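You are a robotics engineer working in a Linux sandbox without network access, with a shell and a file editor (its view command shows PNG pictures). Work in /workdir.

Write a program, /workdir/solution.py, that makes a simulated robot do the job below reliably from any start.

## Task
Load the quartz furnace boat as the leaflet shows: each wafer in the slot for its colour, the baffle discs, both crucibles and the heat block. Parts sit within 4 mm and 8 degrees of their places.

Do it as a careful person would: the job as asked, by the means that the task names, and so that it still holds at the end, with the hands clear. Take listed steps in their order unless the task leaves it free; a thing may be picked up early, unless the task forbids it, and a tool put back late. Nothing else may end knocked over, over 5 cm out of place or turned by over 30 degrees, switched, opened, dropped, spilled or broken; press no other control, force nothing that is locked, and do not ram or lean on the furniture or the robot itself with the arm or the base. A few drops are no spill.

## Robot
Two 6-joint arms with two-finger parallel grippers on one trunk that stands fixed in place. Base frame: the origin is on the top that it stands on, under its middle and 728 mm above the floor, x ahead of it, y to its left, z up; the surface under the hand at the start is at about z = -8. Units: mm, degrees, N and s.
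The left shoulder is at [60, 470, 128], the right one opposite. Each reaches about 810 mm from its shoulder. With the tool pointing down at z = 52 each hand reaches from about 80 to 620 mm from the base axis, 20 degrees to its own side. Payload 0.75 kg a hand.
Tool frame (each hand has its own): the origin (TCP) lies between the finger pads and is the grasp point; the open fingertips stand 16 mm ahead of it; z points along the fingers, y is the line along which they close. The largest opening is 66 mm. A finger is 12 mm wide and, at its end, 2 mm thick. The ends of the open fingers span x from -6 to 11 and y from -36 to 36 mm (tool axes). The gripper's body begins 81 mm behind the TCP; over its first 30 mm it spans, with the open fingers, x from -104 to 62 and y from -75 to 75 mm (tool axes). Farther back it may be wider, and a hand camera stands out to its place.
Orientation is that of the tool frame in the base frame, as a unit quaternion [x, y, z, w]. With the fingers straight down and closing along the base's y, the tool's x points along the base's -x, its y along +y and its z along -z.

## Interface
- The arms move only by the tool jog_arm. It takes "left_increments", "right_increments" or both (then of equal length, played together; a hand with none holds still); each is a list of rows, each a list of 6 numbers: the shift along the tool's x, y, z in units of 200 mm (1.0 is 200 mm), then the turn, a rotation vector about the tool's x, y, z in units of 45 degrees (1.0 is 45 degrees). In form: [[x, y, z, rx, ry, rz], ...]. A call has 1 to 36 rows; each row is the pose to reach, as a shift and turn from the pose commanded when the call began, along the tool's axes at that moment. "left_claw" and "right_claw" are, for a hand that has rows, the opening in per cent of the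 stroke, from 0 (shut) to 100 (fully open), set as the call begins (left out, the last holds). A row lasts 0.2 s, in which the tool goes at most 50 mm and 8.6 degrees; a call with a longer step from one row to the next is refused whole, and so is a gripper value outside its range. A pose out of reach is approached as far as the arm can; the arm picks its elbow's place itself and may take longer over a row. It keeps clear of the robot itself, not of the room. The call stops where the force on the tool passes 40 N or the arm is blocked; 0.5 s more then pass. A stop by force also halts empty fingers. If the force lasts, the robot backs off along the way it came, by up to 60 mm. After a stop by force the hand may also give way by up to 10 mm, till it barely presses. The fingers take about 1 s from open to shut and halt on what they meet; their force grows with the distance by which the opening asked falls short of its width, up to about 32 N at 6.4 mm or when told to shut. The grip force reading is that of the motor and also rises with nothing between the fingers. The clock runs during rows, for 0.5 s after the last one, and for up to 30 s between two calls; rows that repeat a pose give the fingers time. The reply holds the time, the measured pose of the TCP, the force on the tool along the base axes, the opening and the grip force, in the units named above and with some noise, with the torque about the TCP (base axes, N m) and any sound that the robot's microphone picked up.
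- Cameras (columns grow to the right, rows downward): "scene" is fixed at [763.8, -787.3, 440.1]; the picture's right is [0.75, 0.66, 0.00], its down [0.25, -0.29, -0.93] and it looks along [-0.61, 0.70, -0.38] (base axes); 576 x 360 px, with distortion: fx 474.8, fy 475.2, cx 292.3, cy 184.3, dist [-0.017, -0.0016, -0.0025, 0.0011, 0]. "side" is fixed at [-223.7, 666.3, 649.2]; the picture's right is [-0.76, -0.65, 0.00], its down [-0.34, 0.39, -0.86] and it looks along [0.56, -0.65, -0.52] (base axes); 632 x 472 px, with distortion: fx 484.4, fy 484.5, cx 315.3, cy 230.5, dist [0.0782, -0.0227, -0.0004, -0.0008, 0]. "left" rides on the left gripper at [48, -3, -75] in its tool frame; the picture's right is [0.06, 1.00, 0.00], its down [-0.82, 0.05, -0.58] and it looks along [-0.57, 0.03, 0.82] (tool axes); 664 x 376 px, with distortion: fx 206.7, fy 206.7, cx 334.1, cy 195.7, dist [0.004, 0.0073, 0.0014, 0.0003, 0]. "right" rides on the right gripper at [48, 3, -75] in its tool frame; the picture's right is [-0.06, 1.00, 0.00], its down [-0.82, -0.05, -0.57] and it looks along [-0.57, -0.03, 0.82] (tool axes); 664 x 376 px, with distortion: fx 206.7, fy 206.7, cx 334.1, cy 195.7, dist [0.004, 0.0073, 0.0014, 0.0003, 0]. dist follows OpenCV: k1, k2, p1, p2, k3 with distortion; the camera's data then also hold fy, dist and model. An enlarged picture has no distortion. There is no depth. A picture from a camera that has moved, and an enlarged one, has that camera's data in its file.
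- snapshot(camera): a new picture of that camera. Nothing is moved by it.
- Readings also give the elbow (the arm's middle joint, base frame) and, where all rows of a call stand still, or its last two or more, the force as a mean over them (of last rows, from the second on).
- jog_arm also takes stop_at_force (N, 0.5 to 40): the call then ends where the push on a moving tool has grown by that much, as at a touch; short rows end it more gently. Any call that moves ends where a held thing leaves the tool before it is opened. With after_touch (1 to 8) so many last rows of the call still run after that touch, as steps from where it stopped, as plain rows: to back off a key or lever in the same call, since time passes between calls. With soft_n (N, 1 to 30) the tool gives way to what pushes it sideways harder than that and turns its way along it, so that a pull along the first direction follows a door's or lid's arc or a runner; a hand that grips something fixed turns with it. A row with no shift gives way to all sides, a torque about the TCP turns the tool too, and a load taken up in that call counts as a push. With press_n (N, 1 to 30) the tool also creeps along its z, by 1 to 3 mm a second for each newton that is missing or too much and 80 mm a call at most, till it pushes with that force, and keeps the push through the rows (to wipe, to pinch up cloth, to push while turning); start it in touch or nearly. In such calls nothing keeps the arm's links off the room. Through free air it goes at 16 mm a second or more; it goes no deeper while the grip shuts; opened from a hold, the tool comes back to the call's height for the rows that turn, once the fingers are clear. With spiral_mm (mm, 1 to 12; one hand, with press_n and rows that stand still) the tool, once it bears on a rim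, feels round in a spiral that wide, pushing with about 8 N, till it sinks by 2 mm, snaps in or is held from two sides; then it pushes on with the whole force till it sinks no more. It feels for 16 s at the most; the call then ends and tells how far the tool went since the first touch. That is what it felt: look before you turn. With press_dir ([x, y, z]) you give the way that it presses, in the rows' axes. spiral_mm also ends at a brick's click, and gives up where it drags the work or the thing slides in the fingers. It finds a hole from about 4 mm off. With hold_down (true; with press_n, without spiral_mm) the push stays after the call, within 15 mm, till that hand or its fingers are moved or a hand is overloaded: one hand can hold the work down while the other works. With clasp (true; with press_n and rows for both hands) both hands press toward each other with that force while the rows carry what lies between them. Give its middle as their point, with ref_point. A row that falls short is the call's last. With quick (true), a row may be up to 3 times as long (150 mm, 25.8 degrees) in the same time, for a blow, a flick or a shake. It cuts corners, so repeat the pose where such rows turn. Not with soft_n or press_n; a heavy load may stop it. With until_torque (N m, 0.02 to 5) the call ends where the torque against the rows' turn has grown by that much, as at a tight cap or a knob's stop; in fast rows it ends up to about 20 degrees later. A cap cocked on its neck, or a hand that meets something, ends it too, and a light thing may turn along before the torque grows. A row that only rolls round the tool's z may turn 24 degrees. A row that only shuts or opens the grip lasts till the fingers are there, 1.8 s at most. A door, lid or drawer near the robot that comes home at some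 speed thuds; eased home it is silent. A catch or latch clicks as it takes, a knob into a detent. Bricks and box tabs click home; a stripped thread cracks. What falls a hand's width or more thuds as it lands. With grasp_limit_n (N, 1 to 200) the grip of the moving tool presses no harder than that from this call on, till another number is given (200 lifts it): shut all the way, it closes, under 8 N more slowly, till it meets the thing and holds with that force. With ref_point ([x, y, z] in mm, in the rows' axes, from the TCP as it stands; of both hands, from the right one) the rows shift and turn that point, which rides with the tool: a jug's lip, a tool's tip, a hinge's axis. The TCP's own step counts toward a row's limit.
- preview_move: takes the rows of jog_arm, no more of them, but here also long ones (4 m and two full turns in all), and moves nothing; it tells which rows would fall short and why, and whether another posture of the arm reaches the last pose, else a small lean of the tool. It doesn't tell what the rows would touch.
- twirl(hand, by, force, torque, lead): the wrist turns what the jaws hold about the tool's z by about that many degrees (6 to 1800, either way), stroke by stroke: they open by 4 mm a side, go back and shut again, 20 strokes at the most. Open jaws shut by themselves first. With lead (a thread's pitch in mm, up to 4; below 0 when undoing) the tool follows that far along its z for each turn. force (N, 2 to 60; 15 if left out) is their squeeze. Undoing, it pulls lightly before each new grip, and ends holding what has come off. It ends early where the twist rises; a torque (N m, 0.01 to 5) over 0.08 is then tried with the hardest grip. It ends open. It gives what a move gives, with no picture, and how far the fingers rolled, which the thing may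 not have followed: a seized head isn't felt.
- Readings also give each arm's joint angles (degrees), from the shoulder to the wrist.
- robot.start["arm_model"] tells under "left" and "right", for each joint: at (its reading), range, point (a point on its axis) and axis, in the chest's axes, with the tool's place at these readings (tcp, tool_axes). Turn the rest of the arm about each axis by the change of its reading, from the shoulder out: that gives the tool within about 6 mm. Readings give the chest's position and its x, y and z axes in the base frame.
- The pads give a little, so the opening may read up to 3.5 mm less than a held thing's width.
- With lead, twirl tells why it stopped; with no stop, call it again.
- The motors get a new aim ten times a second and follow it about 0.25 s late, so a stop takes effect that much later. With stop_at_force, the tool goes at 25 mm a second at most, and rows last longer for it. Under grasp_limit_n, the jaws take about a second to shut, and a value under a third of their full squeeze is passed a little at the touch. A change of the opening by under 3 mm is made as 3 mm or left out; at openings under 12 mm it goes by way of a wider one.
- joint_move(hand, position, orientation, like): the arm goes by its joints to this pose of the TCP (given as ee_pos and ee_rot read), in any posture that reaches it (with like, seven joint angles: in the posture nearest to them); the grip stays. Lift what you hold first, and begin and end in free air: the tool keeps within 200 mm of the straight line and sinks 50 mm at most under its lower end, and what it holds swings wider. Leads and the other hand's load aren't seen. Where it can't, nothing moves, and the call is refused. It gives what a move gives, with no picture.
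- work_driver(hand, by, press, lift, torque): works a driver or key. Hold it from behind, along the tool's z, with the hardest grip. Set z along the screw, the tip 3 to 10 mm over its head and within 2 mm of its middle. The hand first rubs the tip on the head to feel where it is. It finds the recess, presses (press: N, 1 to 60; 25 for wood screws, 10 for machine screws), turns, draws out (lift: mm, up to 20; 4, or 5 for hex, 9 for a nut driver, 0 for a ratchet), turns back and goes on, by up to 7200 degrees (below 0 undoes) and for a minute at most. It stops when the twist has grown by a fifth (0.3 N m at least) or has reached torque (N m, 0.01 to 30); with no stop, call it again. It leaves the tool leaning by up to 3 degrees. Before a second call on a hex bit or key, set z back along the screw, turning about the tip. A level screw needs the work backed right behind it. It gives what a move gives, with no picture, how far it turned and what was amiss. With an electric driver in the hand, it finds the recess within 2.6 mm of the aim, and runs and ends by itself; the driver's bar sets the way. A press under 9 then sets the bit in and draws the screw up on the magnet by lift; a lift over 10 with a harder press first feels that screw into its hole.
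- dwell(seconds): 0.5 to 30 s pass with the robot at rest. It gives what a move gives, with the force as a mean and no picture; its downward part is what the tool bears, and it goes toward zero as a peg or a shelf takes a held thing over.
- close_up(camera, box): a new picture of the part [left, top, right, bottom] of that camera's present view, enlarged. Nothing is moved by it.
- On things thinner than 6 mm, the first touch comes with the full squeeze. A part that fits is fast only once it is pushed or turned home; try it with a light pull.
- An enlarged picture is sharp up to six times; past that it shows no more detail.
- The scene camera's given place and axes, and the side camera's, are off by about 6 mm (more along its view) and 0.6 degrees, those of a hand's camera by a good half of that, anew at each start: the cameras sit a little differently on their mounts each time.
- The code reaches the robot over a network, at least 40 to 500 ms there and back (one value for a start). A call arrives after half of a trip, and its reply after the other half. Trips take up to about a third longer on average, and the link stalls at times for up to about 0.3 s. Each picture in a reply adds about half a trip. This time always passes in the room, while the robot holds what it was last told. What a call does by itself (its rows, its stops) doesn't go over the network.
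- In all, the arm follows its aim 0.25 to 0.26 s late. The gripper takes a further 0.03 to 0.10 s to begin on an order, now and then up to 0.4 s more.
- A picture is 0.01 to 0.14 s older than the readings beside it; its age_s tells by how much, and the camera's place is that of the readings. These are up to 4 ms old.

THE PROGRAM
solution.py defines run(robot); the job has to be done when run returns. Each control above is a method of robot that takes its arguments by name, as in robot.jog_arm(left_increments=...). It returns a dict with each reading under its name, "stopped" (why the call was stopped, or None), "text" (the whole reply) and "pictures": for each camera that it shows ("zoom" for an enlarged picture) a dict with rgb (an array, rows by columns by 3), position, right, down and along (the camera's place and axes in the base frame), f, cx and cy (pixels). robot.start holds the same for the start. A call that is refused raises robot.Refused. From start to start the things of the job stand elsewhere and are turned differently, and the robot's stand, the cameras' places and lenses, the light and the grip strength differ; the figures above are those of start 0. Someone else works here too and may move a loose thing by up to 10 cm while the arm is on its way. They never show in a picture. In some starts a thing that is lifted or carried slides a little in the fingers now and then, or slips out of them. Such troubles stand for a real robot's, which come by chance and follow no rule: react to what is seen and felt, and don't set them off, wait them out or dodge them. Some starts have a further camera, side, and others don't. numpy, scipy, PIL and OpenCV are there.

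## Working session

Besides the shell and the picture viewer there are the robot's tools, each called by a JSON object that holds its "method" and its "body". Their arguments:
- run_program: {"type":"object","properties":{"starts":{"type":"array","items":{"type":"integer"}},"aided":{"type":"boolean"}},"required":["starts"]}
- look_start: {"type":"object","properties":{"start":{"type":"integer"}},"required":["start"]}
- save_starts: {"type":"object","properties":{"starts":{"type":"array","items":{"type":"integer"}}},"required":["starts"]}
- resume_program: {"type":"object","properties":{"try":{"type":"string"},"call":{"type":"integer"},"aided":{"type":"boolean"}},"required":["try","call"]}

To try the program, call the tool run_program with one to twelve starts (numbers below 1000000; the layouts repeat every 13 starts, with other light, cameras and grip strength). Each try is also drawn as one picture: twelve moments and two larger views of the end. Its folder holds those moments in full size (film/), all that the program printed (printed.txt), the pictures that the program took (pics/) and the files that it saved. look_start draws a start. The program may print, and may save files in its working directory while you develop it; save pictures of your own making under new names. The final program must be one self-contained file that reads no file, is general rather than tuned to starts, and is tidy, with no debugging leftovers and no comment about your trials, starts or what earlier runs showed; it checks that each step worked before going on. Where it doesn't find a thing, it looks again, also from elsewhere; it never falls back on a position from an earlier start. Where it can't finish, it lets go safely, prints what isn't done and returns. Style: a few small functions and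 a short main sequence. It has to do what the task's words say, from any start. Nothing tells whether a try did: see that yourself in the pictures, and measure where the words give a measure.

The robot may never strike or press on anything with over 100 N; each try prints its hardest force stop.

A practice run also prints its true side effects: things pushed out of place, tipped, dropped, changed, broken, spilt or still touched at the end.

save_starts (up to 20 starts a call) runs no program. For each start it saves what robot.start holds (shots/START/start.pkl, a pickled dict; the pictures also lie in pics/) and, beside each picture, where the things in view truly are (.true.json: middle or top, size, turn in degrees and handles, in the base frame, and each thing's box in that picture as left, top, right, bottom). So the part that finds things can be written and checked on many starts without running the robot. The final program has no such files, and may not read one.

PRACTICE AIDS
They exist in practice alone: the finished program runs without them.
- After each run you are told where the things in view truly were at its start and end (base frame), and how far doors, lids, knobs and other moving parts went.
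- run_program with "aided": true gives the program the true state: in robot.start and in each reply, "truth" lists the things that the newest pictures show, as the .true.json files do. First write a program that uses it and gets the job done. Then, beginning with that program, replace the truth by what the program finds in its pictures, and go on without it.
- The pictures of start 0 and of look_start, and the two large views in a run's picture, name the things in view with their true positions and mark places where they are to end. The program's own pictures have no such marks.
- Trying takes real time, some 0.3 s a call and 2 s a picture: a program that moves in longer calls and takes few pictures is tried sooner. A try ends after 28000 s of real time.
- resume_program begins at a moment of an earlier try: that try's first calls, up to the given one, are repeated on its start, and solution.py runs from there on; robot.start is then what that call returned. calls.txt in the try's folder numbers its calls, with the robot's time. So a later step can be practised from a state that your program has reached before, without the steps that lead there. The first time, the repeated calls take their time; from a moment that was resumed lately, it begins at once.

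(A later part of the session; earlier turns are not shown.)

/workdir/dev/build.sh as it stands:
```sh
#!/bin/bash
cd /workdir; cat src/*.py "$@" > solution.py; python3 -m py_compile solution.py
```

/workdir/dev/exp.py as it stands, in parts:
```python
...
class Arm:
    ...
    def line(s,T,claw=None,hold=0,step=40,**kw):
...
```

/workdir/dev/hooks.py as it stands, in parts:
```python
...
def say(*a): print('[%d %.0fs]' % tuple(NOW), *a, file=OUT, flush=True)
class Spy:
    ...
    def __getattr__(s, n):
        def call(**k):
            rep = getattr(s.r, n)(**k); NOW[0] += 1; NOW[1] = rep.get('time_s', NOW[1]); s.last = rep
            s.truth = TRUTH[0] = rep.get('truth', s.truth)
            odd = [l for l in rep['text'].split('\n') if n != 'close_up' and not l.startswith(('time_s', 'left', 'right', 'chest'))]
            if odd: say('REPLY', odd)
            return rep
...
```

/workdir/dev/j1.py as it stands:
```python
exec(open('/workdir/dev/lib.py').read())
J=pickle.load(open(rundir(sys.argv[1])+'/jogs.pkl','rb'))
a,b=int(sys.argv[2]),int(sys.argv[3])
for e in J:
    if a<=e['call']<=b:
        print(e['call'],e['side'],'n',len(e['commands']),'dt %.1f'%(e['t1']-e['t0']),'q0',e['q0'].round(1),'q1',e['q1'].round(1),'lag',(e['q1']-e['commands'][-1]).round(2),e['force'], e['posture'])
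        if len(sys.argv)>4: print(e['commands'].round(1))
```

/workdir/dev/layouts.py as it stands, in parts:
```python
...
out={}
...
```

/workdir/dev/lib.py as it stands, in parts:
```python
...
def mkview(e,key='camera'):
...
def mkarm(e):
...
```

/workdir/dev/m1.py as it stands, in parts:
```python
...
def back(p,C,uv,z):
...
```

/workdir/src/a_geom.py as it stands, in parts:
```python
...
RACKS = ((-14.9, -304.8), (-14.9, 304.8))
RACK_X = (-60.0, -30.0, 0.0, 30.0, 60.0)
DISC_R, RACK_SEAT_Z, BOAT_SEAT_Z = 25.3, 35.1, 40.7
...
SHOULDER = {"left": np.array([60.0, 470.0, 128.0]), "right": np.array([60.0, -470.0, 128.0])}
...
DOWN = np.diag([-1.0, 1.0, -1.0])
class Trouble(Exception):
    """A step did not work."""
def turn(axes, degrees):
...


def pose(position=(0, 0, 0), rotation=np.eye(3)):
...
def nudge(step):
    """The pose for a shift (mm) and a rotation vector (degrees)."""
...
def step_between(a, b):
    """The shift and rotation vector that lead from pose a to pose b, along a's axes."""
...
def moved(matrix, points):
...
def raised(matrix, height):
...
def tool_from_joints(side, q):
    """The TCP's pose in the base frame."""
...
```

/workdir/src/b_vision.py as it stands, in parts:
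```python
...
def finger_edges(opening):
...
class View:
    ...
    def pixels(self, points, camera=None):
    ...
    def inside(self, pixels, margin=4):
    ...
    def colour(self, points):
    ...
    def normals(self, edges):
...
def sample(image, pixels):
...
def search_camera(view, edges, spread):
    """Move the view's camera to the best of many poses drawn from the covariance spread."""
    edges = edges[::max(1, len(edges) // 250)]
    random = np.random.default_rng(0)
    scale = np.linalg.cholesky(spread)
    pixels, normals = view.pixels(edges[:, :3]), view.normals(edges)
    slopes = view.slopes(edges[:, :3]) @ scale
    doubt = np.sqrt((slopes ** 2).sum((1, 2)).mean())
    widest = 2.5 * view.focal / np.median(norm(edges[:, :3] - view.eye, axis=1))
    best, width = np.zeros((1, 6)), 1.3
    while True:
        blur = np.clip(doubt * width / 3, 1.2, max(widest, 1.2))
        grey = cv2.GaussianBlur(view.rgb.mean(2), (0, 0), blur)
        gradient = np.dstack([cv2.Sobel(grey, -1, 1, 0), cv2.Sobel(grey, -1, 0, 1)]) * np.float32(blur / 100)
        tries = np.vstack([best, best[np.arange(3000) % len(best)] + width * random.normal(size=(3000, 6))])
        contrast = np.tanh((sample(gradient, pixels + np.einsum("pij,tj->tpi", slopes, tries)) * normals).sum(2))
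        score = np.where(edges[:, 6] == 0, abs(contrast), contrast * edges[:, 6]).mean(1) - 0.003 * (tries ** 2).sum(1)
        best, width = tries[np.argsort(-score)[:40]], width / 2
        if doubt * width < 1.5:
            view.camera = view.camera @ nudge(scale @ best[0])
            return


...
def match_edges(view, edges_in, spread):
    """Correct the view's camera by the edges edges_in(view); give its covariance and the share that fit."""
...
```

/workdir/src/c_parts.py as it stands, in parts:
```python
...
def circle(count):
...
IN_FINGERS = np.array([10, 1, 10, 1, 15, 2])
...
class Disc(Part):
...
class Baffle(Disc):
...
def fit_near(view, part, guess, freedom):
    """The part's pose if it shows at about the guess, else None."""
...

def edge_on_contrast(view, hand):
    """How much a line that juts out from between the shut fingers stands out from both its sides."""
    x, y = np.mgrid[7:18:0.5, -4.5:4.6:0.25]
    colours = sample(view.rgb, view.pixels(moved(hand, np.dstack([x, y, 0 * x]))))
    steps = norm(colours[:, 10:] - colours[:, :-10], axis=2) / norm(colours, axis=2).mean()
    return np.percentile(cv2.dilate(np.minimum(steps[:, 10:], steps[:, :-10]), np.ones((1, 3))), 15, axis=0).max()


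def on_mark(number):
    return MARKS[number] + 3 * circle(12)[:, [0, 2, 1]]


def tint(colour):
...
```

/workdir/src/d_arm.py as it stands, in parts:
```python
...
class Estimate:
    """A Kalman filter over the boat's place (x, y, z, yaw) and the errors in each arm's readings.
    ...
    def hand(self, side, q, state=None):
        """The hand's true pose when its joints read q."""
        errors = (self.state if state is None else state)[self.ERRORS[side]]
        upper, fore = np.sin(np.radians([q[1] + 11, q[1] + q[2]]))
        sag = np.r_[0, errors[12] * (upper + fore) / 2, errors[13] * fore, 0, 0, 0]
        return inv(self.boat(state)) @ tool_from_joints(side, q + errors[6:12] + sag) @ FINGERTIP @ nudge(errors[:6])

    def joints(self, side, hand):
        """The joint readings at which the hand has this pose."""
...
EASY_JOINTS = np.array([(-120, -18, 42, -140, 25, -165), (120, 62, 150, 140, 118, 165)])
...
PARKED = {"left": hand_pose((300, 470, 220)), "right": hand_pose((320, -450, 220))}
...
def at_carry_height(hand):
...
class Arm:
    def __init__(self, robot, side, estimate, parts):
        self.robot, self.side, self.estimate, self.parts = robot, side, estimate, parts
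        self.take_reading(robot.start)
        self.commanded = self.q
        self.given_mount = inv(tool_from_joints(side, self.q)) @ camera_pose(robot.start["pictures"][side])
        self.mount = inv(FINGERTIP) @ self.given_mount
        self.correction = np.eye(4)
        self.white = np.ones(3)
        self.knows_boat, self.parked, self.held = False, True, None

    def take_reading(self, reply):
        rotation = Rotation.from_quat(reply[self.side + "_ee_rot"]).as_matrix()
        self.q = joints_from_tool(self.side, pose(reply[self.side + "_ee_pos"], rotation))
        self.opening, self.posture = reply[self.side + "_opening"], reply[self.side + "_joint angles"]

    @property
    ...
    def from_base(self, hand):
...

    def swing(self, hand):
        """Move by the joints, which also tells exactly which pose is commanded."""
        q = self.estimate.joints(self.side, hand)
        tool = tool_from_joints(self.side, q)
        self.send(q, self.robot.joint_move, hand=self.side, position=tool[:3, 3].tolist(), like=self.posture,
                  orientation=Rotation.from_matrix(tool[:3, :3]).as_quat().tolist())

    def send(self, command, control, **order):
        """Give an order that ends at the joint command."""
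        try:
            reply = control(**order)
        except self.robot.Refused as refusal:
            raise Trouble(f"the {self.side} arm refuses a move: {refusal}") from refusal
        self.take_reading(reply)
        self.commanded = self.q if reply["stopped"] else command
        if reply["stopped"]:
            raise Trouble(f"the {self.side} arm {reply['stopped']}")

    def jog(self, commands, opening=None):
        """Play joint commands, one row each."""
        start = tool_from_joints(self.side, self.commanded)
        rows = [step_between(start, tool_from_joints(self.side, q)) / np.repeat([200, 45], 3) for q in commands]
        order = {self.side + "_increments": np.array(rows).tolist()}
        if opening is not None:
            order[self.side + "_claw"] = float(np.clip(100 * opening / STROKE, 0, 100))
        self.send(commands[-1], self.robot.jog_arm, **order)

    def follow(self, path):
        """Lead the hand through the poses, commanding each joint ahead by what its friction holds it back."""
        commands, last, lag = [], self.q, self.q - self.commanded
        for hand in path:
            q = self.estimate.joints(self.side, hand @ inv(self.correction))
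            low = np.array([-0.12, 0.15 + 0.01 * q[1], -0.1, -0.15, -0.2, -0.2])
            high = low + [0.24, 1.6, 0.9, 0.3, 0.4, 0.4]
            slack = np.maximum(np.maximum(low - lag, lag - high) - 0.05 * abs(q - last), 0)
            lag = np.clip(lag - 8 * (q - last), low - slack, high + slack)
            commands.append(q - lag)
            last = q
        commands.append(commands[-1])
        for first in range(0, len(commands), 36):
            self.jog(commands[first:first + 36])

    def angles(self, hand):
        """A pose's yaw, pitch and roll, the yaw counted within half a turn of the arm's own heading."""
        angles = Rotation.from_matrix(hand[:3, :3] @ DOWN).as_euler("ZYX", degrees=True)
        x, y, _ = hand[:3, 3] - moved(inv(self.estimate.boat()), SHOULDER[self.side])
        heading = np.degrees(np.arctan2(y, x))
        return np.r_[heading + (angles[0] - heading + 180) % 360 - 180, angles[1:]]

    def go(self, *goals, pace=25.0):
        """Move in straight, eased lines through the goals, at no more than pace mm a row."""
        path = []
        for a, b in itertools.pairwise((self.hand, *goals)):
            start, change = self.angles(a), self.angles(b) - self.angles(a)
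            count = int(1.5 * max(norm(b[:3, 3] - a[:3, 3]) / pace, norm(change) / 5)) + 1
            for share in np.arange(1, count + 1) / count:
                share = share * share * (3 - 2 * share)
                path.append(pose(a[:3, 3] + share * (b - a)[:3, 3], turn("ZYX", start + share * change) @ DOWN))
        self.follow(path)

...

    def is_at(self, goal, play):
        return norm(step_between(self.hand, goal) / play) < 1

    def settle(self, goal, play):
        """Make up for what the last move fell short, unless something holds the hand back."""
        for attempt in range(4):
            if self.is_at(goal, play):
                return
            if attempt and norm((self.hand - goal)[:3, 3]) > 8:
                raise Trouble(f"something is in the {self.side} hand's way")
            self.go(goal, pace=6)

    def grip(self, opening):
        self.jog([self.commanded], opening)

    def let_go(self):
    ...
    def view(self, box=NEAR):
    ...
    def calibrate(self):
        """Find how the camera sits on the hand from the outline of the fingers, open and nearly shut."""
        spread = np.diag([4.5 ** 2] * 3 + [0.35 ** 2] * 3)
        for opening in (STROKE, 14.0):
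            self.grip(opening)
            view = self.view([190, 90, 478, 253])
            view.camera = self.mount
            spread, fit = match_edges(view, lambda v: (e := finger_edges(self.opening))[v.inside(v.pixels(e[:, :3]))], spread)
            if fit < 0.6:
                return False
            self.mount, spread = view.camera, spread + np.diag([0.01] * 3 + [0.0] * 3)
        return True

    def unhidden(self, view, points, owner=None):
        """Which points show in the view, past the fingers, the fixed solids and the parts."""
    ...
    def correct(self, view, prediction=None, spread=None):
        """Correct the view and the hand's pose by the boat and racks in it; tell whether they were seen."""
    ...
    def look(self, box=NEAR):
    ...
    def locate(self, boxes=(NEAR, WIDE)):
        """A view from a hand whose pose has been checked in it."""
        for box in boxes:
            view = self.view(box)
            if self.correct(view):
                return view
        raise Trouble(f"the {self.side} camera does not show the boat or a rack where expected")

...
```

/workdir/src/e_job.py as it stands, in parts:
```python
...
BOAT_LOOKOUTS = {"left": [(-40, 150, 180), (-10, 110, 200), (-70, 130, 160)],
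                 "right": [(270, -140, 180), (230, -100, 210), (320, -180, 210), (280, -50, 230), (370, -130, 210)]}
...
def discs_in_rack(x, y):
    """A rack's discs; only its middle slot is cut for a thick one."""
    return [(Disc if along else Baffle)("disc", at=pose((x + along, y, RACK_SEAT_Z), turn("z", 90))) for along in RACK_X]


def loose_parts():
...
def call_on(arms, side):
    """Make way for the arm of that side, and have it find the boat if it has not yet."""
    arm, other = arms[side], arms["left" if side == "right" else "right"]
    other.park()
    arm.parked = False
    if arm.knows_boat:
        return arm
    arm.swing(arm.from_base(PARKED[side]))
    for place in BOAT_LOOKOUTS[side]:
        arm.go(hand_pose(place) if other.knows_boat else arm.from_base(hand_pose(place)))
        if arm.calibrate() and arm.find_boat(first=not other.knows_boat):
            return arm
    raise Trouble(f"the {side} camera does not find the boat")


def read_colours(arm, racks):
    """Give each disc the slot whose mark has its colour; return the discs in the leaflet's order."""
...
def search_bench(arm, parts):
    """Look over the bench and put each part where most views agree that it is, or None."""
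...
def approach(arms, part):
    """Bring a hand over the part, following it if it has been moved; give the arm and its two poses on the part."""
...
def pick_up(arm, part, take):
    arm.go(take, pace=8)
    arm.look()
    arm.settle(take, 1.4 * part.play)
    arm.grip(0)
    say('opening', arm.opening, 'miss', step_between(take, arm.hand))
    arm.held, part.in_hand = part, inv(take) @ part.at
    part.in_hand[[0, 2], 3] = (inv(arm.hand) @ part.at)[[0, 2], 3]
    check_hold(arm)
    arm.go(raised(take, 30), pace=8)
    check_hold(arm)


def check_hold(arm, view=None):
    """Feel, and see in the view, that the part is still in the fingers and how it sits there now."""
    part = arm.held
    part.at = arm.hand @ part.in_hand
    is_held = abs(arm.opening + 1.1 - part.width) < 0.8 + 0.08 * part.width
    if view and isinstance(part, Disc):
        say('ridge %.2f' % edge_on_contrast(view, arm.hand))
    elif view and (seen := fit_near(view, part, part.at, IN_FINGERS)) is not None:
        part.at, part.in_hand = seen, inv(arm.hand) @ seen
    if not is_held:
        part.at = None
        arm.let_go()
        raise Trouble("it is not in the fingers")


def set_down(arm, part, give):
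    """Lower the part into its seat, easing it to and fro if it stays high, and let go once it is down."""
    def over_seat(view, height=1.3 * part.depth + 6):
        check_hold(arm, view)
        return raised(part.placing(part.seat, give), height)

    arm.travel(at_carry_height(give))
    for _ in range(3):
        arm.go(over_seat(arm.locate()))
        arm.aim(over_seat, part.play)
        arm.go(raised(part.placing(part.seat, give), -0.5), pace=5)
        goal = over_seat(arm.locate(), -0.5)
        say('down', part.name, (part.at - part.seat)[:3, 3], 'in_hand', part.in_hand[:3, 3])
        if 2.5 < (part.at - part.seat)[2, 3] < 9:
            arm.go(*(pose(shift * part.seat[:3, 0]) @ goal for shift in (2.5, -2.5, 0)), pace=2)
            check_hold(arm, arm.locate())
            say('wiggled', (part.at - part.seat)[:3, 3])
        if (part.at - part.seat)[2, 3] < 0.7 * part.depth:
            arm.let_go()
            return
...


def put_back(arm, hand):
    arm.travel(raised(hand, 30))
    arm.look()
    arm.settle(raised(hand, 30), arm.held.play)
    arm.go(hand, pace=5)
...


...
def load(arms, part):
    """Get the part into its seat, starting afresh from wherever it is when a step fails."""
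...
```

```bash
cd /workdir && grep -n "TROUBLE\|REPLY" runs/014_start107/dev.txt | cut -c1-250; grep -n -B8 -A3 "REPLY" runs/014_start107/dev.txt | cut -c1-170 | head -50; python3 dev/layouts.py 2>/dev/null | head -40
```

```text
259:[316 597s] TROUBLE heat block it does not sit right
263:[323 607s] TROUBLE heat block it is no longer where it was seen
264:[325 612s] REPLY ['the right upper arm leant on something, up to 40 N', 'hardest press of base, trunk or arm so far: 40 N', 'stops so far: 1', 'stopped in row 7 (right hand): the arm was blocked (upper arm on something outside); the commanded pos
256-[313 593s] down heat block [ 0.03 -0.73 -0.18] in_hand [-0.96 -0.25  6.55]
257-[316 597s] match#161 fit 0.99 n 282 innov [-0.1  -0.08  0.07 -0.01 -0.06 -0.  ] maha 0.3 hand [  -1.71 -176.16   72.75] cpu 0.2
258-[316 597s] SEATED heat block (array([ 0.93, -0.06, -2.54,  7.94, -1.26,  2.65]), np.False_)
259-[316 597s] TROUBLE heat block it does not sit right
260-[319 602s] plan heat block right [  3. -35.  -0.] [0. 0. 0.]
261-[322 607s] match#163 fit 0.92 n 355 innov [-1.2   0.1   0.1  -0.03 -0.18  0.08] maha 1.1 hand [ -46.6  -177.26  104.11] cpu 0.2
262-[323 607s] match#164 fit 0.97 n 514 innov [-0.17  0.16 -0.09  0.02  0.03  0.02] maha 0.5 hand [ -46.52 -177.08  104.18] cpu 0.2
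263-[323 607s] TROUBLE heat block it is no longer where it was seen
264:[325 612s] REPLY ['the right upper arm leant on something, up to 40 N', 'hardest press of base, trunk or arm so far: 40 N', 'stops so far: 1', 'stopped in row 7 (righ
265-[325 612s] Traceback (most recent call last):
266-  File "solution.py", line 1005, in load
267-    arm, take, give = approach(arms, part)
0 {'boat': [307, -146, 2], 'oxide': [-211, 272, -81], 'sulfur': [119, 4, 93], 'heat': [-99, -152, 81]}
1 {'boat': [291, -197, 0], 'oxide': [-153, 214, 45], 'sulfur': [68, 0, 2], 'heat': [199, -182, -29], 'furnace': [284, 117, -91]}
2 {'boat': [270, -76, 0], 'oxide': [-207, -6, 90], 'sulfur': [140, 214, -54], 'heat': [-114, 22, 78], 'furnace': [267, -103, -75]}
3 {'boat': [304, -119, -1], 'oxide': [-97, -123, 46], 'sulfur': [102, 356, 163], 'heat': [-148, -37, -31], 'furnace': [281, -69, -92]}
4 {'boat': [313, -74, 7], 'oxide': [145, 105, -93], 'sulfur': [131, 249, 110], 'heat': [151, -110, -7], 'furnace': [336, -97, -86]}
5 {'boat': [312, -130, 1], 'oxide': [63, 420, 15], 'sulfur': [71, -19, -16], 'heat': [256, -225, 52]}
6 {'boat': [309, -128, 3], 'oxide': [-210, 38, 64], 'sulfur': [65, -6, -28], 'heat': [-152, -47, -66], 'furnace': [335, -25, -96]}
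7 {'boat': [304, -142, -3], 'oxide': [-173, -90, 86], 'sulfur': [136, -87, 121], 'heat': [66, -123, -36]}
8 {'boat': [299, -152, -3], 'oxide': [-86, -91, -90], 'sulfur': [77, -29, -122], 'heat': [164, -383, -99]}
9 {'boat': [286, -180, -4], 'oxide': [69, -68, 137], 'sulfur': [-133, 5, 113], 'heat': [118, -149, -115]}
10 {'boat': [310, -185, 3], 'oxide': [151, 379, 38], 'sulfur': [-143, 254, 38], 'heat': [155, -17, -69]}
11 {'boat': [328, -91, 2], 'oxide': [-153, -142, 123], 'sulfur': [116, -73, -49], 'heat': [106, 14, 167], 'furnace': [296, -3, -82]}
12 {'boat': [335, -117, 1], 'oxide': [-124, -53, 52], 'sulfur': [115, 137, 34], 'heat': [158, -303, 71]}
```

```bash
cd /workdir && grep -h "REPLY" runs/014_start107/dev.txt runs/015_start121/dev.txt runs/015_start115/dev.txt | cut -c1-600 | head -8;  python3 dev/j1.py 015_start121 60 120 | sed 's/q0.*lag/lag/' | cut -c1-110
```

```text
[325 612s] REPLY ['the right upper arm leant on something, up to 40 N', 'hardest press of base, trunk or arm so far: 40 N', 'stops so far: 1', 'stopped in row 7 (right hand): the arm was blocked (upper arm on something outside); the commanded pose is now the measured one']
[39 84s] REPLY ['stops so far: 1, the hardest at 40 N', 'stopped in row 25 (right hand): the force on the tool passed its limit at 40 N (the readings are from after the stop) (hand on the other arm); the commanded pose is now the measured one']
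[40 89s] REPLY ['stops so far: 1, the hardest at 40 N']
[42 91s] REPLY ['stops so far: 1, the hardest at 40 N']
[43 92s] REPLY ['stops so far: 1, the hardest at 40 N']
[44 93s] REPLY ['stops so far: 1, the hardest at 40 N']
[45 94s] REPLY ['stops so far: 1, the hardest at 40 N']
[46 97s] REPLY ['stops so far: 1, the hardest at 40 N']
61 right n 7 dt 2.3 lag [ 0.06  0.5  -2.3  -0.99  0.8   0.3 ] [0.7, 3.0, 3.5] [72.2, 51.4, 0.0, 52.4, 30.4, 39
62 right n 1 dt 2.0 lag [ 0.06  0.5  -2.3  -0.99  0.8   0.3 ] [1.3, 3.3, 3.8] [72.2, 51.4, 0.0, 52.4, 30.4, 39
63 right n 3 dt 1.2 lag [ 0.07  3.15 -1.84 -0.53  0.64  0.13] [5.6, 17.0, -1.6] [71.3, 45.9, 0.0, 61.8, 33.0, 
65 right n 4 dt 1.8 lag [-0.11  3.17 -1.1  -0.62  0.67  0.09] [0.5, 0.0, -5.0] [71.3, 45.1, 0.0, 60.0, 31.6, 3
66 right n 1 dt 1.8 lag [-0.11  3.16 -1.11 -0.63  0.68  0.1 ] [-0.2, -0.9, -5.9] [71.3, 45.1, 0.0, 60.0, 31.6,
67 right n 2 dt 1.1 lag [-0.15  3.06 -1.65 -0.47  0.58  0.16] [7.2, 17.9, -1.9] [71.2, 44.9, 0.0, 61.1, 32.6, 
69 right n 3 dt 1.6 lag [-0.17  1.92 -1.62 -0.08  0.34 -0.45] [3.0, 11.7, -0.9] [71.3, 44.9, 0.0, 61.5, 32.1, 
70 right n 2 dt 1.0 lag [-0.16  0.46 -1.62 -0.35  0.82 -0.25] [0.5, 0.4, 3.2] [71.3, 44.9, 0.0, 61.7, 32.5, 38
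71 right n 2 dt 1.1 lag [-0.12  0.35 -1.58 -0.61  1.19  0.27] [-1.8, -4.7, 2.1] [71.3, 44.9, 0.0, 61.7, 32.4, 
73 right n 7 dt 2.4 lag [-0.22  0.52 -1.16 -0.66  0.58 -0.01] [-6.0, -17.8, 0.1] [72.1, 51.0, 0.0, 51.2, 29.9,
75 right n 7 dt 2.4 lag [-0.26  0.43 -1.83 -0.69  0.82 -0.17] [0.9, 5.4, 3.7] [72.2, 51.3, 0.0, 52.8, 30.5, 39
76 right n 3 dt 1.3 lag [-0.26  0.73 -1.92 -0.6   0.68 -0.13] [0.1, 0.8, 2.5] [72.2, 51.3, 0.0, 53.8, 30.9, 39
77 right n 1 dt 1.0 lag [-0.26  0.7  -1.87 -0.58  0.67 -0.15] [1.1, 1.4, 1.7] [72.2, 51.3, 0.0, 53.8, 30.9, 39
78 right n 7 dt 2.1 lag [-0.31  3.33 -1.21  0.01  0.65 -0.62] [0.2, -1.6, -5.9] [72.2, 50.4, 0.0, 49.1, 27.7, 
79 right n 36 dt 5.5 lag [ 20.16   7.6   -8.03  -7.92 -12.07 -17.75] [-4.5, -8.8, -3.0] [67.3, 18.3, 0.0, 84.6
80 right n 23 dt 5.3 lag [-0.04  0.49 -2.3  -0.57  1.    0.43] [1.4, 4.6, 3.7] [72.1, 49.3, 0.0, 49.1, 27.6, 4
82 right n 6 dt 2.2 lag [-0.12  0.6  -2.43 -0.8   0.96  0.61] [1.8, 2.9, 4.2] [72.2, 49.5, 0.0, 51.2, 27.7, 42
83 right n 2 dt 1.1 lag [-0.09  1.   -2.61 -1.14  1.03  1.07] [-1.2, -3.5, 1.2] [72.2, 49.5, 0.0, 51.2, 27.7, 
84 right n 2 dt 1.0 lag [-0.12  1.35 -2.37 -0.52  1.11  0.27] [2.1, 8.1, 3.0] [72.2, 49.5, 0.0, 51.5, 28.5, 42
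85 right n 2 dt 1.1 lag [-0.16  1.43 -1.87 -0.44  0.9  -0.02] [-4.3, -15.4, -1.7] [72.2, 49.5, 0.0, 50.0, 26.9
86 right n 13 dt 3.3 lag [-0.09  0.42 -1.58 -0.55  0.67  0.2 ] [-3.4, -8.0, 1.5] [72.2, 51.2, 0.0, 53.5, 30.3,
87 right n 1 dt 1.1 lag [-0.08  0.47 -1.71 -0.59  0.98  0.25] [-3.7, -11.4, 0.6] [72.2, 51.2, 0.0, 53.5, 30.3,
88 right n 7 dt 2.0 lag [ 0.14  3.41 -2.46 -1.32  1.03  1.12] [5.3, 17.8, -2.2] [71.3, 46.2, 0.0, 60.1, 31.2, 
89 right n 36 dt 8.0 lag [-0.54  0.13  0.9   0.79 -0.93 -0.76] [-4.8, -0.6, -6.0] [18.2, -20.9, 0.0, 112.0, 0.
90 right n 10 dt 2.7 lag [-0.39  0.01  0.84  1.22 -0.81 -0.45] [-7.3, 0.4, -6.0] [2.9, -17.8, 0.0, 107.3, 1.9,
```

```bash
cd /workdir && grep -h "opening" runs/01[45]_*/dev.txt | awk '{print $4}' | sort -n | uniq -c | tr '\n' ';'; echo; grep -h ridge runs/015_*/dev.txt | awk '{print $4}' | sort -n | head -20 | tr '\n' ' '; cat dev/h10.py; grep -rh "REPLY" runs/*/dev.txt | cut -d' ' -f3- | sed 's/[0-9]\+/N/g' | sort | uniq -c | sort -rn | cut -c1-300 | head -20
```

```text
    146 0.0;     14 1.8;      4 1.9;     16 2.0;      2 2.1;      4 24.8;     13 25.0;     12 25.1;      8 25.2;      2 28.7;      7 28.8;      3 28.9;      3 29.0;      3 29.1;
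0.03 0.03 0.04 0.05 0.06 0.07 0.07 0.09 0.09 0.09 0.09 0.10 0.10 0.10 0.12 0.13 0.13 0.13 0.14 0.14 exec(open('/workdir/dev/lib.py').read())
def ridge(v,hand,width):
    # colour across the plane between the fingers, ahead of the fingertips
    x,y=np.mgrid[7:20:.5,-4.5:4.6:.25]
    c=sample(v.rgb,v.pixels(moved(hand,np.dstack([x,y,0*x]))))/v.white
    mid=c[:,10:-10]; 
    d=np.minimum(norm(mid-c[:,:-20],axis=2),norm(mid-c[:,20:],axis=2))/norm(c,axis=2).mean()
    return np.percentile(cv2.dilate(d,np.ones((1,3))),15,axis=0).max()
for r in sys.argv[1:]:
    L=loadlog(r); out={}
    for i,e in enumerate(L):
        if e['kind']=='match' and e['arm'] and e['arm']['held'] and ('wafer' in e['arm']['held']):
            v=mkview(e); hand=v.camera@inv(e['arm']['mount'])
            out.setdefault(e['arm']['held'],[]).append((ridge(v,hand,1),max(ridge(v,hand@pose((0,d,0)),1) for d in (-22,-11,11,22))))
    for k,a in out.items(): a=np.array(a); print(r[-6:],k[:5],a[:,0],'neg',a[0,1].round(2))
    108 REPLY ['stops so far: N, the hardest at N N']
      6 REPLY ['stops so far: N, the hardest at N N', 'stopped in row N (right hand): the force on the tool passed its limit at N N (the readings are from after the stop) (hand on the other arm); the commanded pose is now the measured one']
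      1 REPLY ['the right upper arm leant on something, up to N N', 'hardest press of base, trunk or arm so far: N N', 'stops so far: N', 'stopped in row N (right hand): the arm was blocked (upper arm on something outside); the commanded pose is now the measured one']
      1 REPLY ['stops so far: N, the hardest at N N', 'stopped in row N (right hand): the force on the tool passed its limit at N N (the readings are from after the stop); the commanded pose is now the measured one']
      1 REPLY ['stops so far: N, the hardest at N N', 'stopped in row N (left hand): the force on the tool passed its limit at N N (the readings are from after the stop); the commanded pose is now the measured one']
      1 REPLY ['heard: thud', 'stops so far: N, the hardest at N N']
```

```bash
cd /workdir && grep -r "thud" runs/*/dev.txt | cut -c1-200; python3 - <<'E'
import re
p='src/d_arm.py'; s=open(p).read()
a=s.index('    def swing(self, hand):'); b=s.index('    def jog(self')
s=s[:a]+'''    def send(self, command, control, **order):
        """Give an order that is to end at the joint command."""
        try:
            reply = control(**order)
        except self.robot.Refused as refusal:
            raise Trouble(f"the {self.side} arm refuses a move: {refusal}") from refusal
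        self.take_reading(reply)
        if reply["stopped"] or abs(self.q - command).max() > 8:
            self.commanded, self.in_step = self.q, False
            raise Trouble(f"the {self.side} arm {reply['stopped'] or 'falls short'}")
        self.commanded = command

    def get_in_step(self):
        """Move by the joints to where the arm is, so as to know exactly which pose is commanded."""
        tool = tool_from_joints(self.side, self.q)
        self.send(self.q, self.robot.joint_move, hand=self.side, position=tool[:3, 3].tolist(), like=self.posture,
                  orientation=Rotation.from_matrix(tool[:3, :3]).as_quat().tolist())
        self.in_step = True

'''+s[b:]
a=s.index('    def follow(self, path):'); b=s.index('    def angles(self')
s=s[:a]+'''    def follow(self, path):
        """Lead the joints along the path, commanding each ahead by what its friction holds it back."""
        commands, lag = [], self.q - self.commanded
        for last, q in itertools.pairwise((self.q, *path)):
            low = np.array([-0.12, 0.9 * leverage(q)[1] - 0.4, -0.1, -0.15, -0.2, -0.2])
            high = np.array([0.12, 2.85 * leverage(q)[1] + 0.05, 0.8, 0.15, 0.2, 0.2])
            slack = np.maximum(np.maximum(low - lag, lag - high) - 0.05 * abs(q - last), 0)
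            lag = np.clip(lag - 8 * (q - last), low - slack, high + slack)
            commands.append(q - lag)
        commands.append(commands[-1])
        for first in range(0, len(commands), 36):
            self.jog(commands[first:first + 36])

'''+s[b:]
a=s.index('    def go(self, *goals'); b=s.index('    def is_at(self')
s=s[:a]+'''    def line(self, a, b, pace):
        """The joints along a straight, eased line, bent outward where the upper arm would lean far back."""
        start, change = self.angles(a), self.angles(b) - self.angles(a)
        shares = np.linspace(0, 1, int(1.5 * max(norm(b[:3, 3] - a[:3, 3]) / pace, norm(change) / 5)) + 2)
        hands = [pose(a[:3, 3] + share * (b - a)[:3, 3], turn("ZYX", start + share * change) @ DOWN)
                 for share in shares ** 2 * (3 - 2 * shares)]
        path = np.array([self.estimate.joints(self.side, hand @ inv(self.correction)) for hand in hands])
        too_far = (min(EASY_JOINTS[0, 1], path[0, 1], path[-1, 1]) - path[:, 1]).clip(0)
        return (path + np.outer(too_far, (0, 1, -1, 0, 0, 0)))[1:]

    def go(self, *goals, pace=25.0):
        """Move through the goals, at no more than pace mm a row."""
        self.follow(np.vstack([self.line(a, b, pace) for a, b in itertools.pairwise((self.hand, *goals))]))

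    def travel(self, goal):
        """Go to the goal: up, across and down, unless it lies straight ahead or behind."""
        if not self.in_step:
            self.go(at_carry_height(self.hand))
            self.get_in_step()
        if norm(np.delete(step_between(self.hand, goal), 2)) < 20:
            self.go(goal)
        else:
            self.go(at_carry_height(self.hand), at_carry_height(goal), goal)

'''+s[b:]
s=s.replace('''norm((self.hand - goal)[:3, 3]) > 8:''','''norm((self.hand - goal)[:3, 3]) > 12:''')
s=s.replace('''        upper, fore = np.sin(np.radians([q[1] + 11, q[1] + q[2]]))
        sag = np.r_[0, errors[12] * (upper + fore) / 2, errors[13] * fore, 0, 0, 0]
''','''        sag = np.r_[0, errors[12:], 0, 0, 0] * leverage(q)
''')
s=s.replace('''        self.knows_boat, self.parked, self.held = False, True, None''','''        self.in_step = self.knows_boat = self.parked = False
        self.held = None''')
open(p,'w').write(s)
p='src/a_geom.py'; s=open(p).read()
s=s.rstrip('\n')+'''


def leverage(q):
    """The share of its greatest load that the arm's weight puts on the shoulder and on the elbow."""
    upper, fore = np.sin(np.radians([q[1] + 11, q[1] + q[2]]))
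    return np.array([0, (upper + fore) / 2, fore, 0, 0, 0])


'''
open(p,'w').write(s)
p='src/e_job.py'; s=open(p).read()
s=s.replace('''    arm.swing(arm.from_base(PARKED[side]))
    for place in BOAT_LOOKOUTS[side]:
        arm.go(''','''    for place in BOAT_LOOKOUTS[side]:
        arm.travel(''')
open(p,'w').write(s)
p='src/b_vision.py'; s=open(p).read()
s=s.replace('''    pixels, normals = view.pixels(edges[:, :3]), view.normals(edges)
    slopes = view.slopes(edges[:, :3]) @ scale
''','''    normals, slopes = view.normals(edges), view.slopes(edges[:, :3]) @ scale
''')
s=s.replace('''        contrast = np.tanh((sample(gradient, pixels + np.einsum("pij,tj->tpi", slopes, tries)) * normals).sum(2))
''','''        pixels = view.pixels(edges[:, :3], view.camera @ nudge(scale @ best[0]))
        contrast = np.tanh((sample(gradient, pixels + np.einsum("pij,tj->tpi", slopes, tries - best[0])) * normals).sum(2))
''')
open(p,'w').write(s)
p='src/d_arm.py'; s=open(p).read()
s=s.replace("spread = np.diag([4.5 ** 2] * 3 + [0.35 ** 2] * 3)","spread = np.diag([4, 4, 6.5, 0.35, 0.35, 0.35]) ** 2")
open(p,'w').write(s)
E
cat > dev/j6.py <<'E'
exec(open('/workdir/dev/lib.py').read())
for r in sorted(glob.glob('/workdir/runs/01[45]*')):
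    L=pickle.load(open(r+'/log.pkl','rb')); o=[]
    for i,e in enumerate(L):
        if e['kind']=='match' and not e['arm'] and abs(e['spread'][0,0]-4.5**2)<1e-6:
            v=mkview(e,'guess')
            _,fit=match_edges(v,lambda v:(x:=finger_edges(66.))[v.inside(v.pixels(x[:,:3]))],np.diag([4,4,6.5,.35,.35,.35])**2)
            o.append('%.2f->%.2f %s'%(e['fit'],fit,step_between(e['camera'],v.camera)[:3].round(1)))
    print(r[-8:],o)
E
python3 dev/j6.py
```

```text
runs/014_start109/dev.txt:[396 805s] REPLY ['heard: thud', 'stops so far: 1, the hardest at 42 N']
start101 ['0.91->0.91 [ 0.   0.  -0.2]', '0.90->0.89 [ 0.   0.  -0.2]']
start102 ['0.97->0.97 [-0.  0. -0.]', '0.97->0.97 [-0.  0. -0.]']
start103 ['0.92->0.92 [-0. -0.  0.]']
start104 ['1.00->1.00 [0. 0. 0.]', '0.94->0.94 [ 0.  0. -0.]']
start105 ['0.99->0.99 [ 0.  -0.   0.2]']
start106 ['1.00->1.00 [ 0.   0.  -0.2]', '1.00->1.00 [ 0.   0.1 -0.2]']
start107 ['0.92->0.92 [-0.  0. -0.]', '0.93->0.93 [ 0. -0.  0.]']
start108 ['0.98->0.97 [-0.1 -0.   0.2]', '0.97->0.97 [ 0.  -0.   0.2]']
start109 ['0.99->0.99 [ 0. -0.  0.]', '0.95->0.95 [-0.  0. -0.]']
start110 ['0.98->0.98 [-0.   0.  -0.2]']
start111 ['1.00->1.00 [ 0.  -0.   0.2]']
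start112 ['0.94->0.94 [ 0.   0.1 -0.2]']
start109 ['0.99->0.99 [ 0.  0. -0.]', '0.94->0.94 [ 0.  0. -0.]']
start113 ['1.00->1.00 [-0.  -0.   0.2]']
start114 ['0.87->0.86 [ 0. -0.  0.]', '0.91->0.91 [-0. -0. -0.]']
start115 ['0.99->0.99 [ 0. -0.  0.]']
start116 ['0.92->0.92 [-0. -0.  0.]']
start117 ['1.00->1.00 [ 0.   0.  -0.2]', '0.16->0.90 [-0.  -1.7 -1.4]', '0.16->0.89 [-0.1 -1.4 -1. ]', '0.00->0.98 [-0.1 -1.4 -1. ]', '0.14->0.90 [-0.  -1.6 -1.2]', '0.17->0.92 [-0.1 -1.5 -1.3]', '0.98->0.98 [ 0.   0.  -0.2]']
start118 ['1.00->1.00 [-0.  -0.   0.2]']
start119 ['1.00->1.00 [-0. -0.  0.]']
start120 ['0.87->0.87 [-0.  0. -0.]', '0.95->0.95 [ 0. -0.  0.]']
start121 ['0.97->0.97 [-0.   0.  -0.2]']
start123 ['0.99->0.99 [ 0.  0. -0.]']
start124 ['1.00->1.00 [ 0. -0. -0.]']
```

```bash
cd /workdir
python3 - <<'E'
p='/workdir/dev/hooks.py'; s=open(p).read()
s=s.replace("if n != 'close_up' and not l.startswith(('time_s', 'left', 'right', 'chest'))]","if n != 'close_up' and not l.startswith(('time_s', 'left_', 'right_', 'chest', 'stops so', 'hardest press'))]")
s=s.replace("if odd: say('REPLY', odd)","if odd or rep.get('stopped'): say('REPLY', odd, rep.get('stopped'))")
open(p,'w').write(s)
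E
cat > dev/exp2.py <<'E'

def run(robot):
    racks, loose, estimate = [discs_in_rack(*rack) for rack in RACKS], loose_parts(), Estimate()
    parts = sum(racks, loose)
    arms = {side: Arm(robot, side, estimate, parts) for side in SHOULDER}
    arm = call_on(arms, "right")
    order = read_colours(arm, racks) + loose
    search_bench(arm, loose)
    def squeeze(tag, limit):
        r = robot.jog_arm(right_increments=[[0] * 6] * 6, right_claw=0, grasp_limit_n=limit)
        rs = [r] + [robot.dwell(seconds=0.5) for _ in range(3)]
        print(tag, limit, [x['right_opening'] for x in rs], [x['right_gripper_force'] for x in rs])
        arm.take_reading(rs[-1])
    for limit in (200, 16, 10, 6, 3): squeeze('empty', limit)
    squeeze('empty', 200)
    part = racks[0][3]
    arm, take, give = approach(arms, part)
    arm.go(take, pace=8); arm.look(); arm.settle(take, 1.4 * part.play)
    for limit in (200, 16, 10, 6, 3, 200): squeeze('wafer', limit)
    arm.let_go()
    part = loose[2]
    arm, take, give = approach({'right': arms['right'], 'left': arms['left']}, part)
    take = take @ pose((0, 0, -17.5))
    arm.go(take, pace=8); arm.look(); arm.settle(take, 0.6 * part.play)
    squeeze('block', 200)
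    arm.go(raised(take, 4), pace=3)
    squeeze('block', 1)
    try:
        arm.go(raised(take, 14), pace=1)
        arm.go(raised(take, 30), pace=2)
    except Trouble as t: print(t)
    print(arm.opening, robot.last['text'][-400:])
E
dev/build.sh dev/exp2.py dev/hooks.py
```

```text
(no output)
```

{"method": "run_program", "body": {"starts": [7], "aided": true}}

```text
start 7: the program ran to its end; ended at 161 s after 106 calls; force stops 0; side effects: fb plug is still touched; picture: runs/016_start7/film.png
truly, at the start (base frame, mm): coated wafer middle [245.0, 166.0, 35.0], turned -3.0 degrees; dummy wafer middle [275.0, 165.0, 35.0], turned -3.0 degrees; baffle disc middle [305.0, 163.0, 35.0], turned -3.0 degrees; coated wafer middle [335.0, 162.0, 35.0], turned -3.0 degrees; coated wafer middle [365.0, 160.0, 35.0], turned -3.0 degrees; coated wafer middle [213.0, -443.0, 35.0], turned -3.0 degrees; coated wafer middle [243.0, -444.0, 35.0], turned -3.0 degrees; baffle disc middle [273.0, -446.0, 35.0], turned -3.0 degrees; coated wafer middle [303.0, -447.0, 35.0], turned -3.0 degrees; dummy wafer middle [333.0, -449.0, 35.0], turned -3.0 degrees; sulfur crucible middle [435.0, -236.0, 11.0], turned 118.0 degrees; oxide crucible middle [126.0, -223.0, 11.0], turned 83.0 degrees; heat block middle [363.0, -269.0, 23.0], turned -39.0 degrees; gun chimney middle [312.0, 574.0, 95.0], turned -93.0 degrees; ground shield middle [312.0, 574.0, 55.0], turned -93.0 degrees; eroded target middle [293.0, 404.0, 28.0], turned -93.0 degrees
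truly, at the end (base frame, mm): coated wafer middle [245.0, 166.0, 35.0], turned -3.0 degrees; dummy wafer middle [275.0, 165.0, 35.0], turned -3.0 degrees; baffle disc middle [305.0, 163.0, 35.0], turned -3.0 degrees; coated wafer middle [335.0, 162.0, 35.0], turned -3.0 degrees; coated wafer middle [365.0, 160.0, 35.0], turned -3.0 degrees; coated wafer middle [213.0, -443.0, 35.0], turned -3.0 degrees; coated wafer middle [243.0, -444.0, 35.0], turned -3.0 degrees; baffle disc middle [273.0, -446.0, 35.0], turned -3.0 degrees; coated wafer middle [302.0, -447.0, 35.0], turned -3.0 degrees; dummy wafer middle [333.0, -449.0, 35.0], turned -3.0 degrees; sulfur crucible middle [435.0, -236.0, 11.0], turned 118.0 degrees; oxide crucible middle [126.0, -223.0, 11.0], turned 83.0 degrees; heat block middle [362.0, -268.0, 55.0], turned -40.0 degrees; quartz boat middle [304.0, -142.0, 23.0], turned -93.0 degrees; gun chimney middle [312.0, 574.0, 95.0], turned -93.0 degrees; ground shield middle [312.0, 574.0, 55.0], turned -93.0 degrees
empty 200 [0.0, 0.0, 0.0, 0.0] [23.3, 24.1, 23.1, 23.6]
empty 16 [0.0, 0.0, 0.0, 0.0] [23.3, 24.0, 23.4, 23.4]
empty 10 [0.0, 0.0, 0.0, 0.0] [23.4, 23.2, 23.7, 23.4]
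empty 6 [0.0, 0.0, 0.0, 0.0] [23.2, 23.1, 23.3, 23.9]
empty 3 [0.0, 0.0, 0.0, 0.0] [24.0, 23.5, 23.6, 23.6]
empty 200 [0.0, 0.0, 0.0, 0.0] [23.9, 23.4, 23.5, 23.3]
wafer 200 [0.0, 0.0, 0.0, 0.0] [30.7, 31.3, 30.8, 30.6]
wafer 16 [0.0, 0.0, 0.0, 0.0] [31.0, 30.7, 30.9, 30.7]
wafer 10 [0.0, 0.0, 0.0, 0.0] [30.8, 30.7, 30.3, 31.1]
wafer 6 [0.0, 0.0, 0.0, 0.0] [30.7, 31.0, 30.8, 30.8]
wafer 3 [0.0, 0.0, 0.0, 0.0] [31.1, 31.0, 30.9, 30.9]
wafer 200 [0.0, 0.0, 0.0, 0.0] [30.9, 30.7, 30.9, 31.1]
block 200 [28.9, 28.9, 28.9, 28.9] [33.4, 32.6, 32.9, 32.9]
block 1 [29.6, 29.6, 29.6, 29.6] [3.7, 3.3, 3.5, 4.5]
29.6 [-0.413, 0.91, 0.028, 0.01]
right_ft_force: [2.7, 1.8, -4.4]
right_torque: [0.1, -0.06, -0.05]
right_opening: 29.6
right_gripper_force: 3.1
right_joint angles: [32.8, 6.0, 0.0, 109.3, 3.3, 63.2, -17.4]
right_elbow: [136.0, -420.9, 420.0]
right joints allow a turn about the tool's z of: [190.0, -150.0]
chest position: [0.2, 0.1, 128.1]
chest axes: [[1.0, 0.0, 0.0], [0.0, 1.0, 0.0], [0.0, 0.0, 1.0]]
```

```bash
cd /workdir
python3 - <<'E'
p='src/d_arm.py'; s=open(p).read()
s=s.replace('''        self.opening, self.posture = reply[self.side + "_opening"], reply[self.side + "_joint angles"]
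''','''        self.opening, self.squeeze = reply[self.side + "_opening"], reply[self.side + "_gripper_force"]
        self.posture = reply[self.side + "_joint angles"]
''')
s=s.replace('''        self.held = None

    def take_reading''','''        self.held = self.empty_squeeze = None

    def take_reading''')
s=s.replace('''        self.jog([self.commanded], opening)
''','''        self.jog([self.commanded] * (1 if opening else 4), opening)

    def feels(self, part):
        """Whether the shut fingers stand as wide as the part, and press harder than they do when empty."""
        return abs(self.opening + 1.1 - part.width) < 0.8 + 0.08 * part.width and self.squeeze > 1.12 * self.empty_squeeze
''')
s=s.replace('''            self.mount, spread = view.camera, spread + np.diag([0.01] * 3 + [0.0] * 3)
        return True''','''            self.mount, spread = view.camera, spread + np.diag([0.01] * 3 + [0.0] * 3)
        self.grip(0)
        self.empty_squeeze = self.squeeze
        return True''')
s=s.replace('''"""Find how the camera sits on the hand from the outline of the fingers, open and nearly shut."""''','''"""Learn how the camera sits on the hand from the fingers' outline, and how they feel when empty."""''')
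s=s.replace('''        """A view from a hand whose pose has been checked in it."""
        for box in boxes:
            view = self.view(box)
            if self.correct(view):
                return view
''','''        """A view in which the hand's pose has been checked; the hand rises till there is one."""
        for _ in range(3):
            for box in boxes:
                view = self.view(box)
                if self.correct(view):
                    return view
            self.go(raised(self.hand, 25), pace=8)
''')
open(p,'w').write(s)
p='src/c_parts.py'; s=open(p).read()
a=s.index('def edge_on_contrast'); b=s.index('def on_mark')
s=s[:a]+s[b:]
open(p,'w').write(s)
p='src/e_job.py'; s=open(p).read()
a=s.index('def check_hold'); b=s.index('def set_down')
s=s[:a]+'''def check_hold(arm, view=None):
    """Feel that the part is still in the fingers, and see in the view how it sits there now."""
    part = arm.held
    if not arm.feels(part):
        part.at = None
        arm.let_go()
        raise Trouble("it is not in the fingers")
    part.at = arm.hand @ part.in_hand
    if view and not isinstance(part, Disc) and (seen := fit_near(view, part, part.at, IN_FINGERS)) is not None:
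        part.at, part.in_hand = seen, inv(arm.hand) @ seen


'''+s[b:]
s=s.replace('''def put_back(arm, hand):
    arm.travel''','''def put_back(arm, hand):
    check_hold(arm)
    arm.travel''')
s=s.replace('''    return [(Disc if along else Baffle)("disc", at=pose((x + along, y, RACK_SEAT_Z), turn("z", 90))) for along in RACK_X]''','''    slots = {along: pose((x + along, y, RACK_SEAT_Z), turn("z", 90)) for along in RACK_X}
    return [Disc("wafer", at=at) if along else Baffle("baffle disc", at=at) for along, at in slots.items()]''')
s=s.replace("""    say('opening', arm.opening, 'miss', step_between(take, arm.hand))
""","""    say('opening', arm.opening, 'miss', step_between(take, arm.hand))
""")
open(p,'w').write(s)
p='dev/hooks.py'; s=open(p).read()
s=s.replace('''def check_hold(arm, view=None):
''','''def check_hold(arm, view=None):
    say('squeeze', arm.side, arm.held.width, arm.squeeze, arm.empty_squeeze, '%.2f' % (arm.squeeze / arm.empty_squeeze))
''')
open(p,'w').write(s)
E
cat > dev/j7.py <<'E'
exec(open('/workdir/dev/lib.py').read())
for r in sorted(glob.glob('/workdir/runs/%s*'%sys.argv[1])):
    L=[e for e in pickle.load(open(r+'/log.pkl','rb')) if e['kind']=='match' and e['arm']]
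    if len(L)<4: continue
    v=mkview(L[1]); marks=np.array([tint(v.colour(on_mark(s))) for s in range(1,9)]); F=[]
    for e,k in ((L[2],3),(L[3],8)):
        v=mkview(e); a=mkarm(e)
        for d in a.parts[k:k+5]:
            if not isinstance(d,Baffle):
                pts=moved(d.at,np.vstack([q*circle(30) for q in (6,11,15,18,21)])); u=a.unhidden(v,pts,d); F.append(tint(v.colour(pts[u])))
    D=norm(np.array(F)[:,None]-marks,axis=2); kind=np.array([0,1,2,3,3,1,2,0]); truth=np.array([3,2,1,0,1,0,2,3])
    own=np.array([D[i][kind==t].min() for i,t in enumerate(truth)]); oth=np.array([D[i][kind!=t].min() for i,t in enumerate(truth)])
    print(r[-8:],'own',own.round(2),'ratio',(own/oth).max().round(2),'ptp',np.ptp(marks,axis=1)[[0,7]].max().round(2),np.ptp(marks,axis=1)[1:7].min().round(2))
E
python3 dev/j7.py '01[45]'; dev/build.sh dev/hooks.py
```

```text
start101 own [0.06 0.16 0.28 0.08 0.17 0.01 0.11 0.02] ratio 1.45 ptp 0.07 0.67
start102 own [0.11 0.2  0.27 0.07 0.22 0.02 0.03 0.02] ratio 1.45 ptp 0.06 0.66
start103 own [0.17 0.22 0.33 0.05 0.17 0.02 0.01 0.04] ratio 1.93 ptp 0.05 0.69
start104 own [0.11 0.19 0.26 0.07 0.27 0.02 0.02 0.03] ratio 1.24 ptp 0.05 0.68
start105 own [0.14 0.16 0.3  0.05 0.18 0.01 0.02 0.03] ratio 1.89 ptp 0.05 0.64
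start106 own [0.14 0.03 0.24 0.06 0.14 0.03 0.18 0.22] ratio 1.64 ptp 0.04 0.53
start107 own [0.05 0.08 0.25 0.05 0.19 0.01 0.03 0.07] ratio 1.46 ptp 0.05 0.6
start108 own [0.08 0.18 0.3  0.03 0.1  0.01 0.03 0.03] ratio 1.64 ptp 0.05 0.68
start109 own [0.11 0.18 0.25 0.03 0.15 0.01 0.03 0.02] ratio 1.05 ptp 0.06 0.68
start110 own [0.02 0.11 0.22 0.02 0.25 0.02 0.03 0.02] ratio 1.33 ptp 0.06 0.64
start111 own [0.04 0.07 0.23 0.05 0.23 0.01 0.04 0.01] ratio 1.17 ptp 0.05 0.62
start112 own [0.04 0.1  0.24 0.07 0.13 0.01 0.03 0.02] ratio 1.31 ptp 0.05 0.62
start109 own [0.03 0.19 0.25 0.04 0.15 0.01 0.01 0.02] ratio 1.05 ptp 0.06 0.69
start113 own [0.03 0.05 0.22 0.06 0.15 0.04 0.02 0.02] ratio 1.26 ptp 0.05 0.56
start114 own [0.05 0.12 0.26 0.05 0.25 0.01 0.04 0.04] ratio 1.23 ptp 0.06 0.67
start116 own [0.17 0.23 0.3  0.08 0.19 0.01 0.02 0.05] ratio 1.58 ptp 0.06 0.69
start117 own [0.06 0.16 0.29 0.06 0.28 0.01 0.04 0.05] ratio 1.44 ptp 0.04 0.69
start118 own [0.15 0.11 0.3  0.1  0.23 0.02 0.01 0.02] ratio 1.86 ptp 0.05 0.65
start120 own [0.08 0.11 0.23 0.08 0.23 0.02 0.03 0.06] ratio 1.17 ptp 0.05 0.61
start121 own [0.04 0.16 0.27 0.03 0.19 0.01 0.02 0.02] ratio 1.4 ptp 0.06 0.67
```

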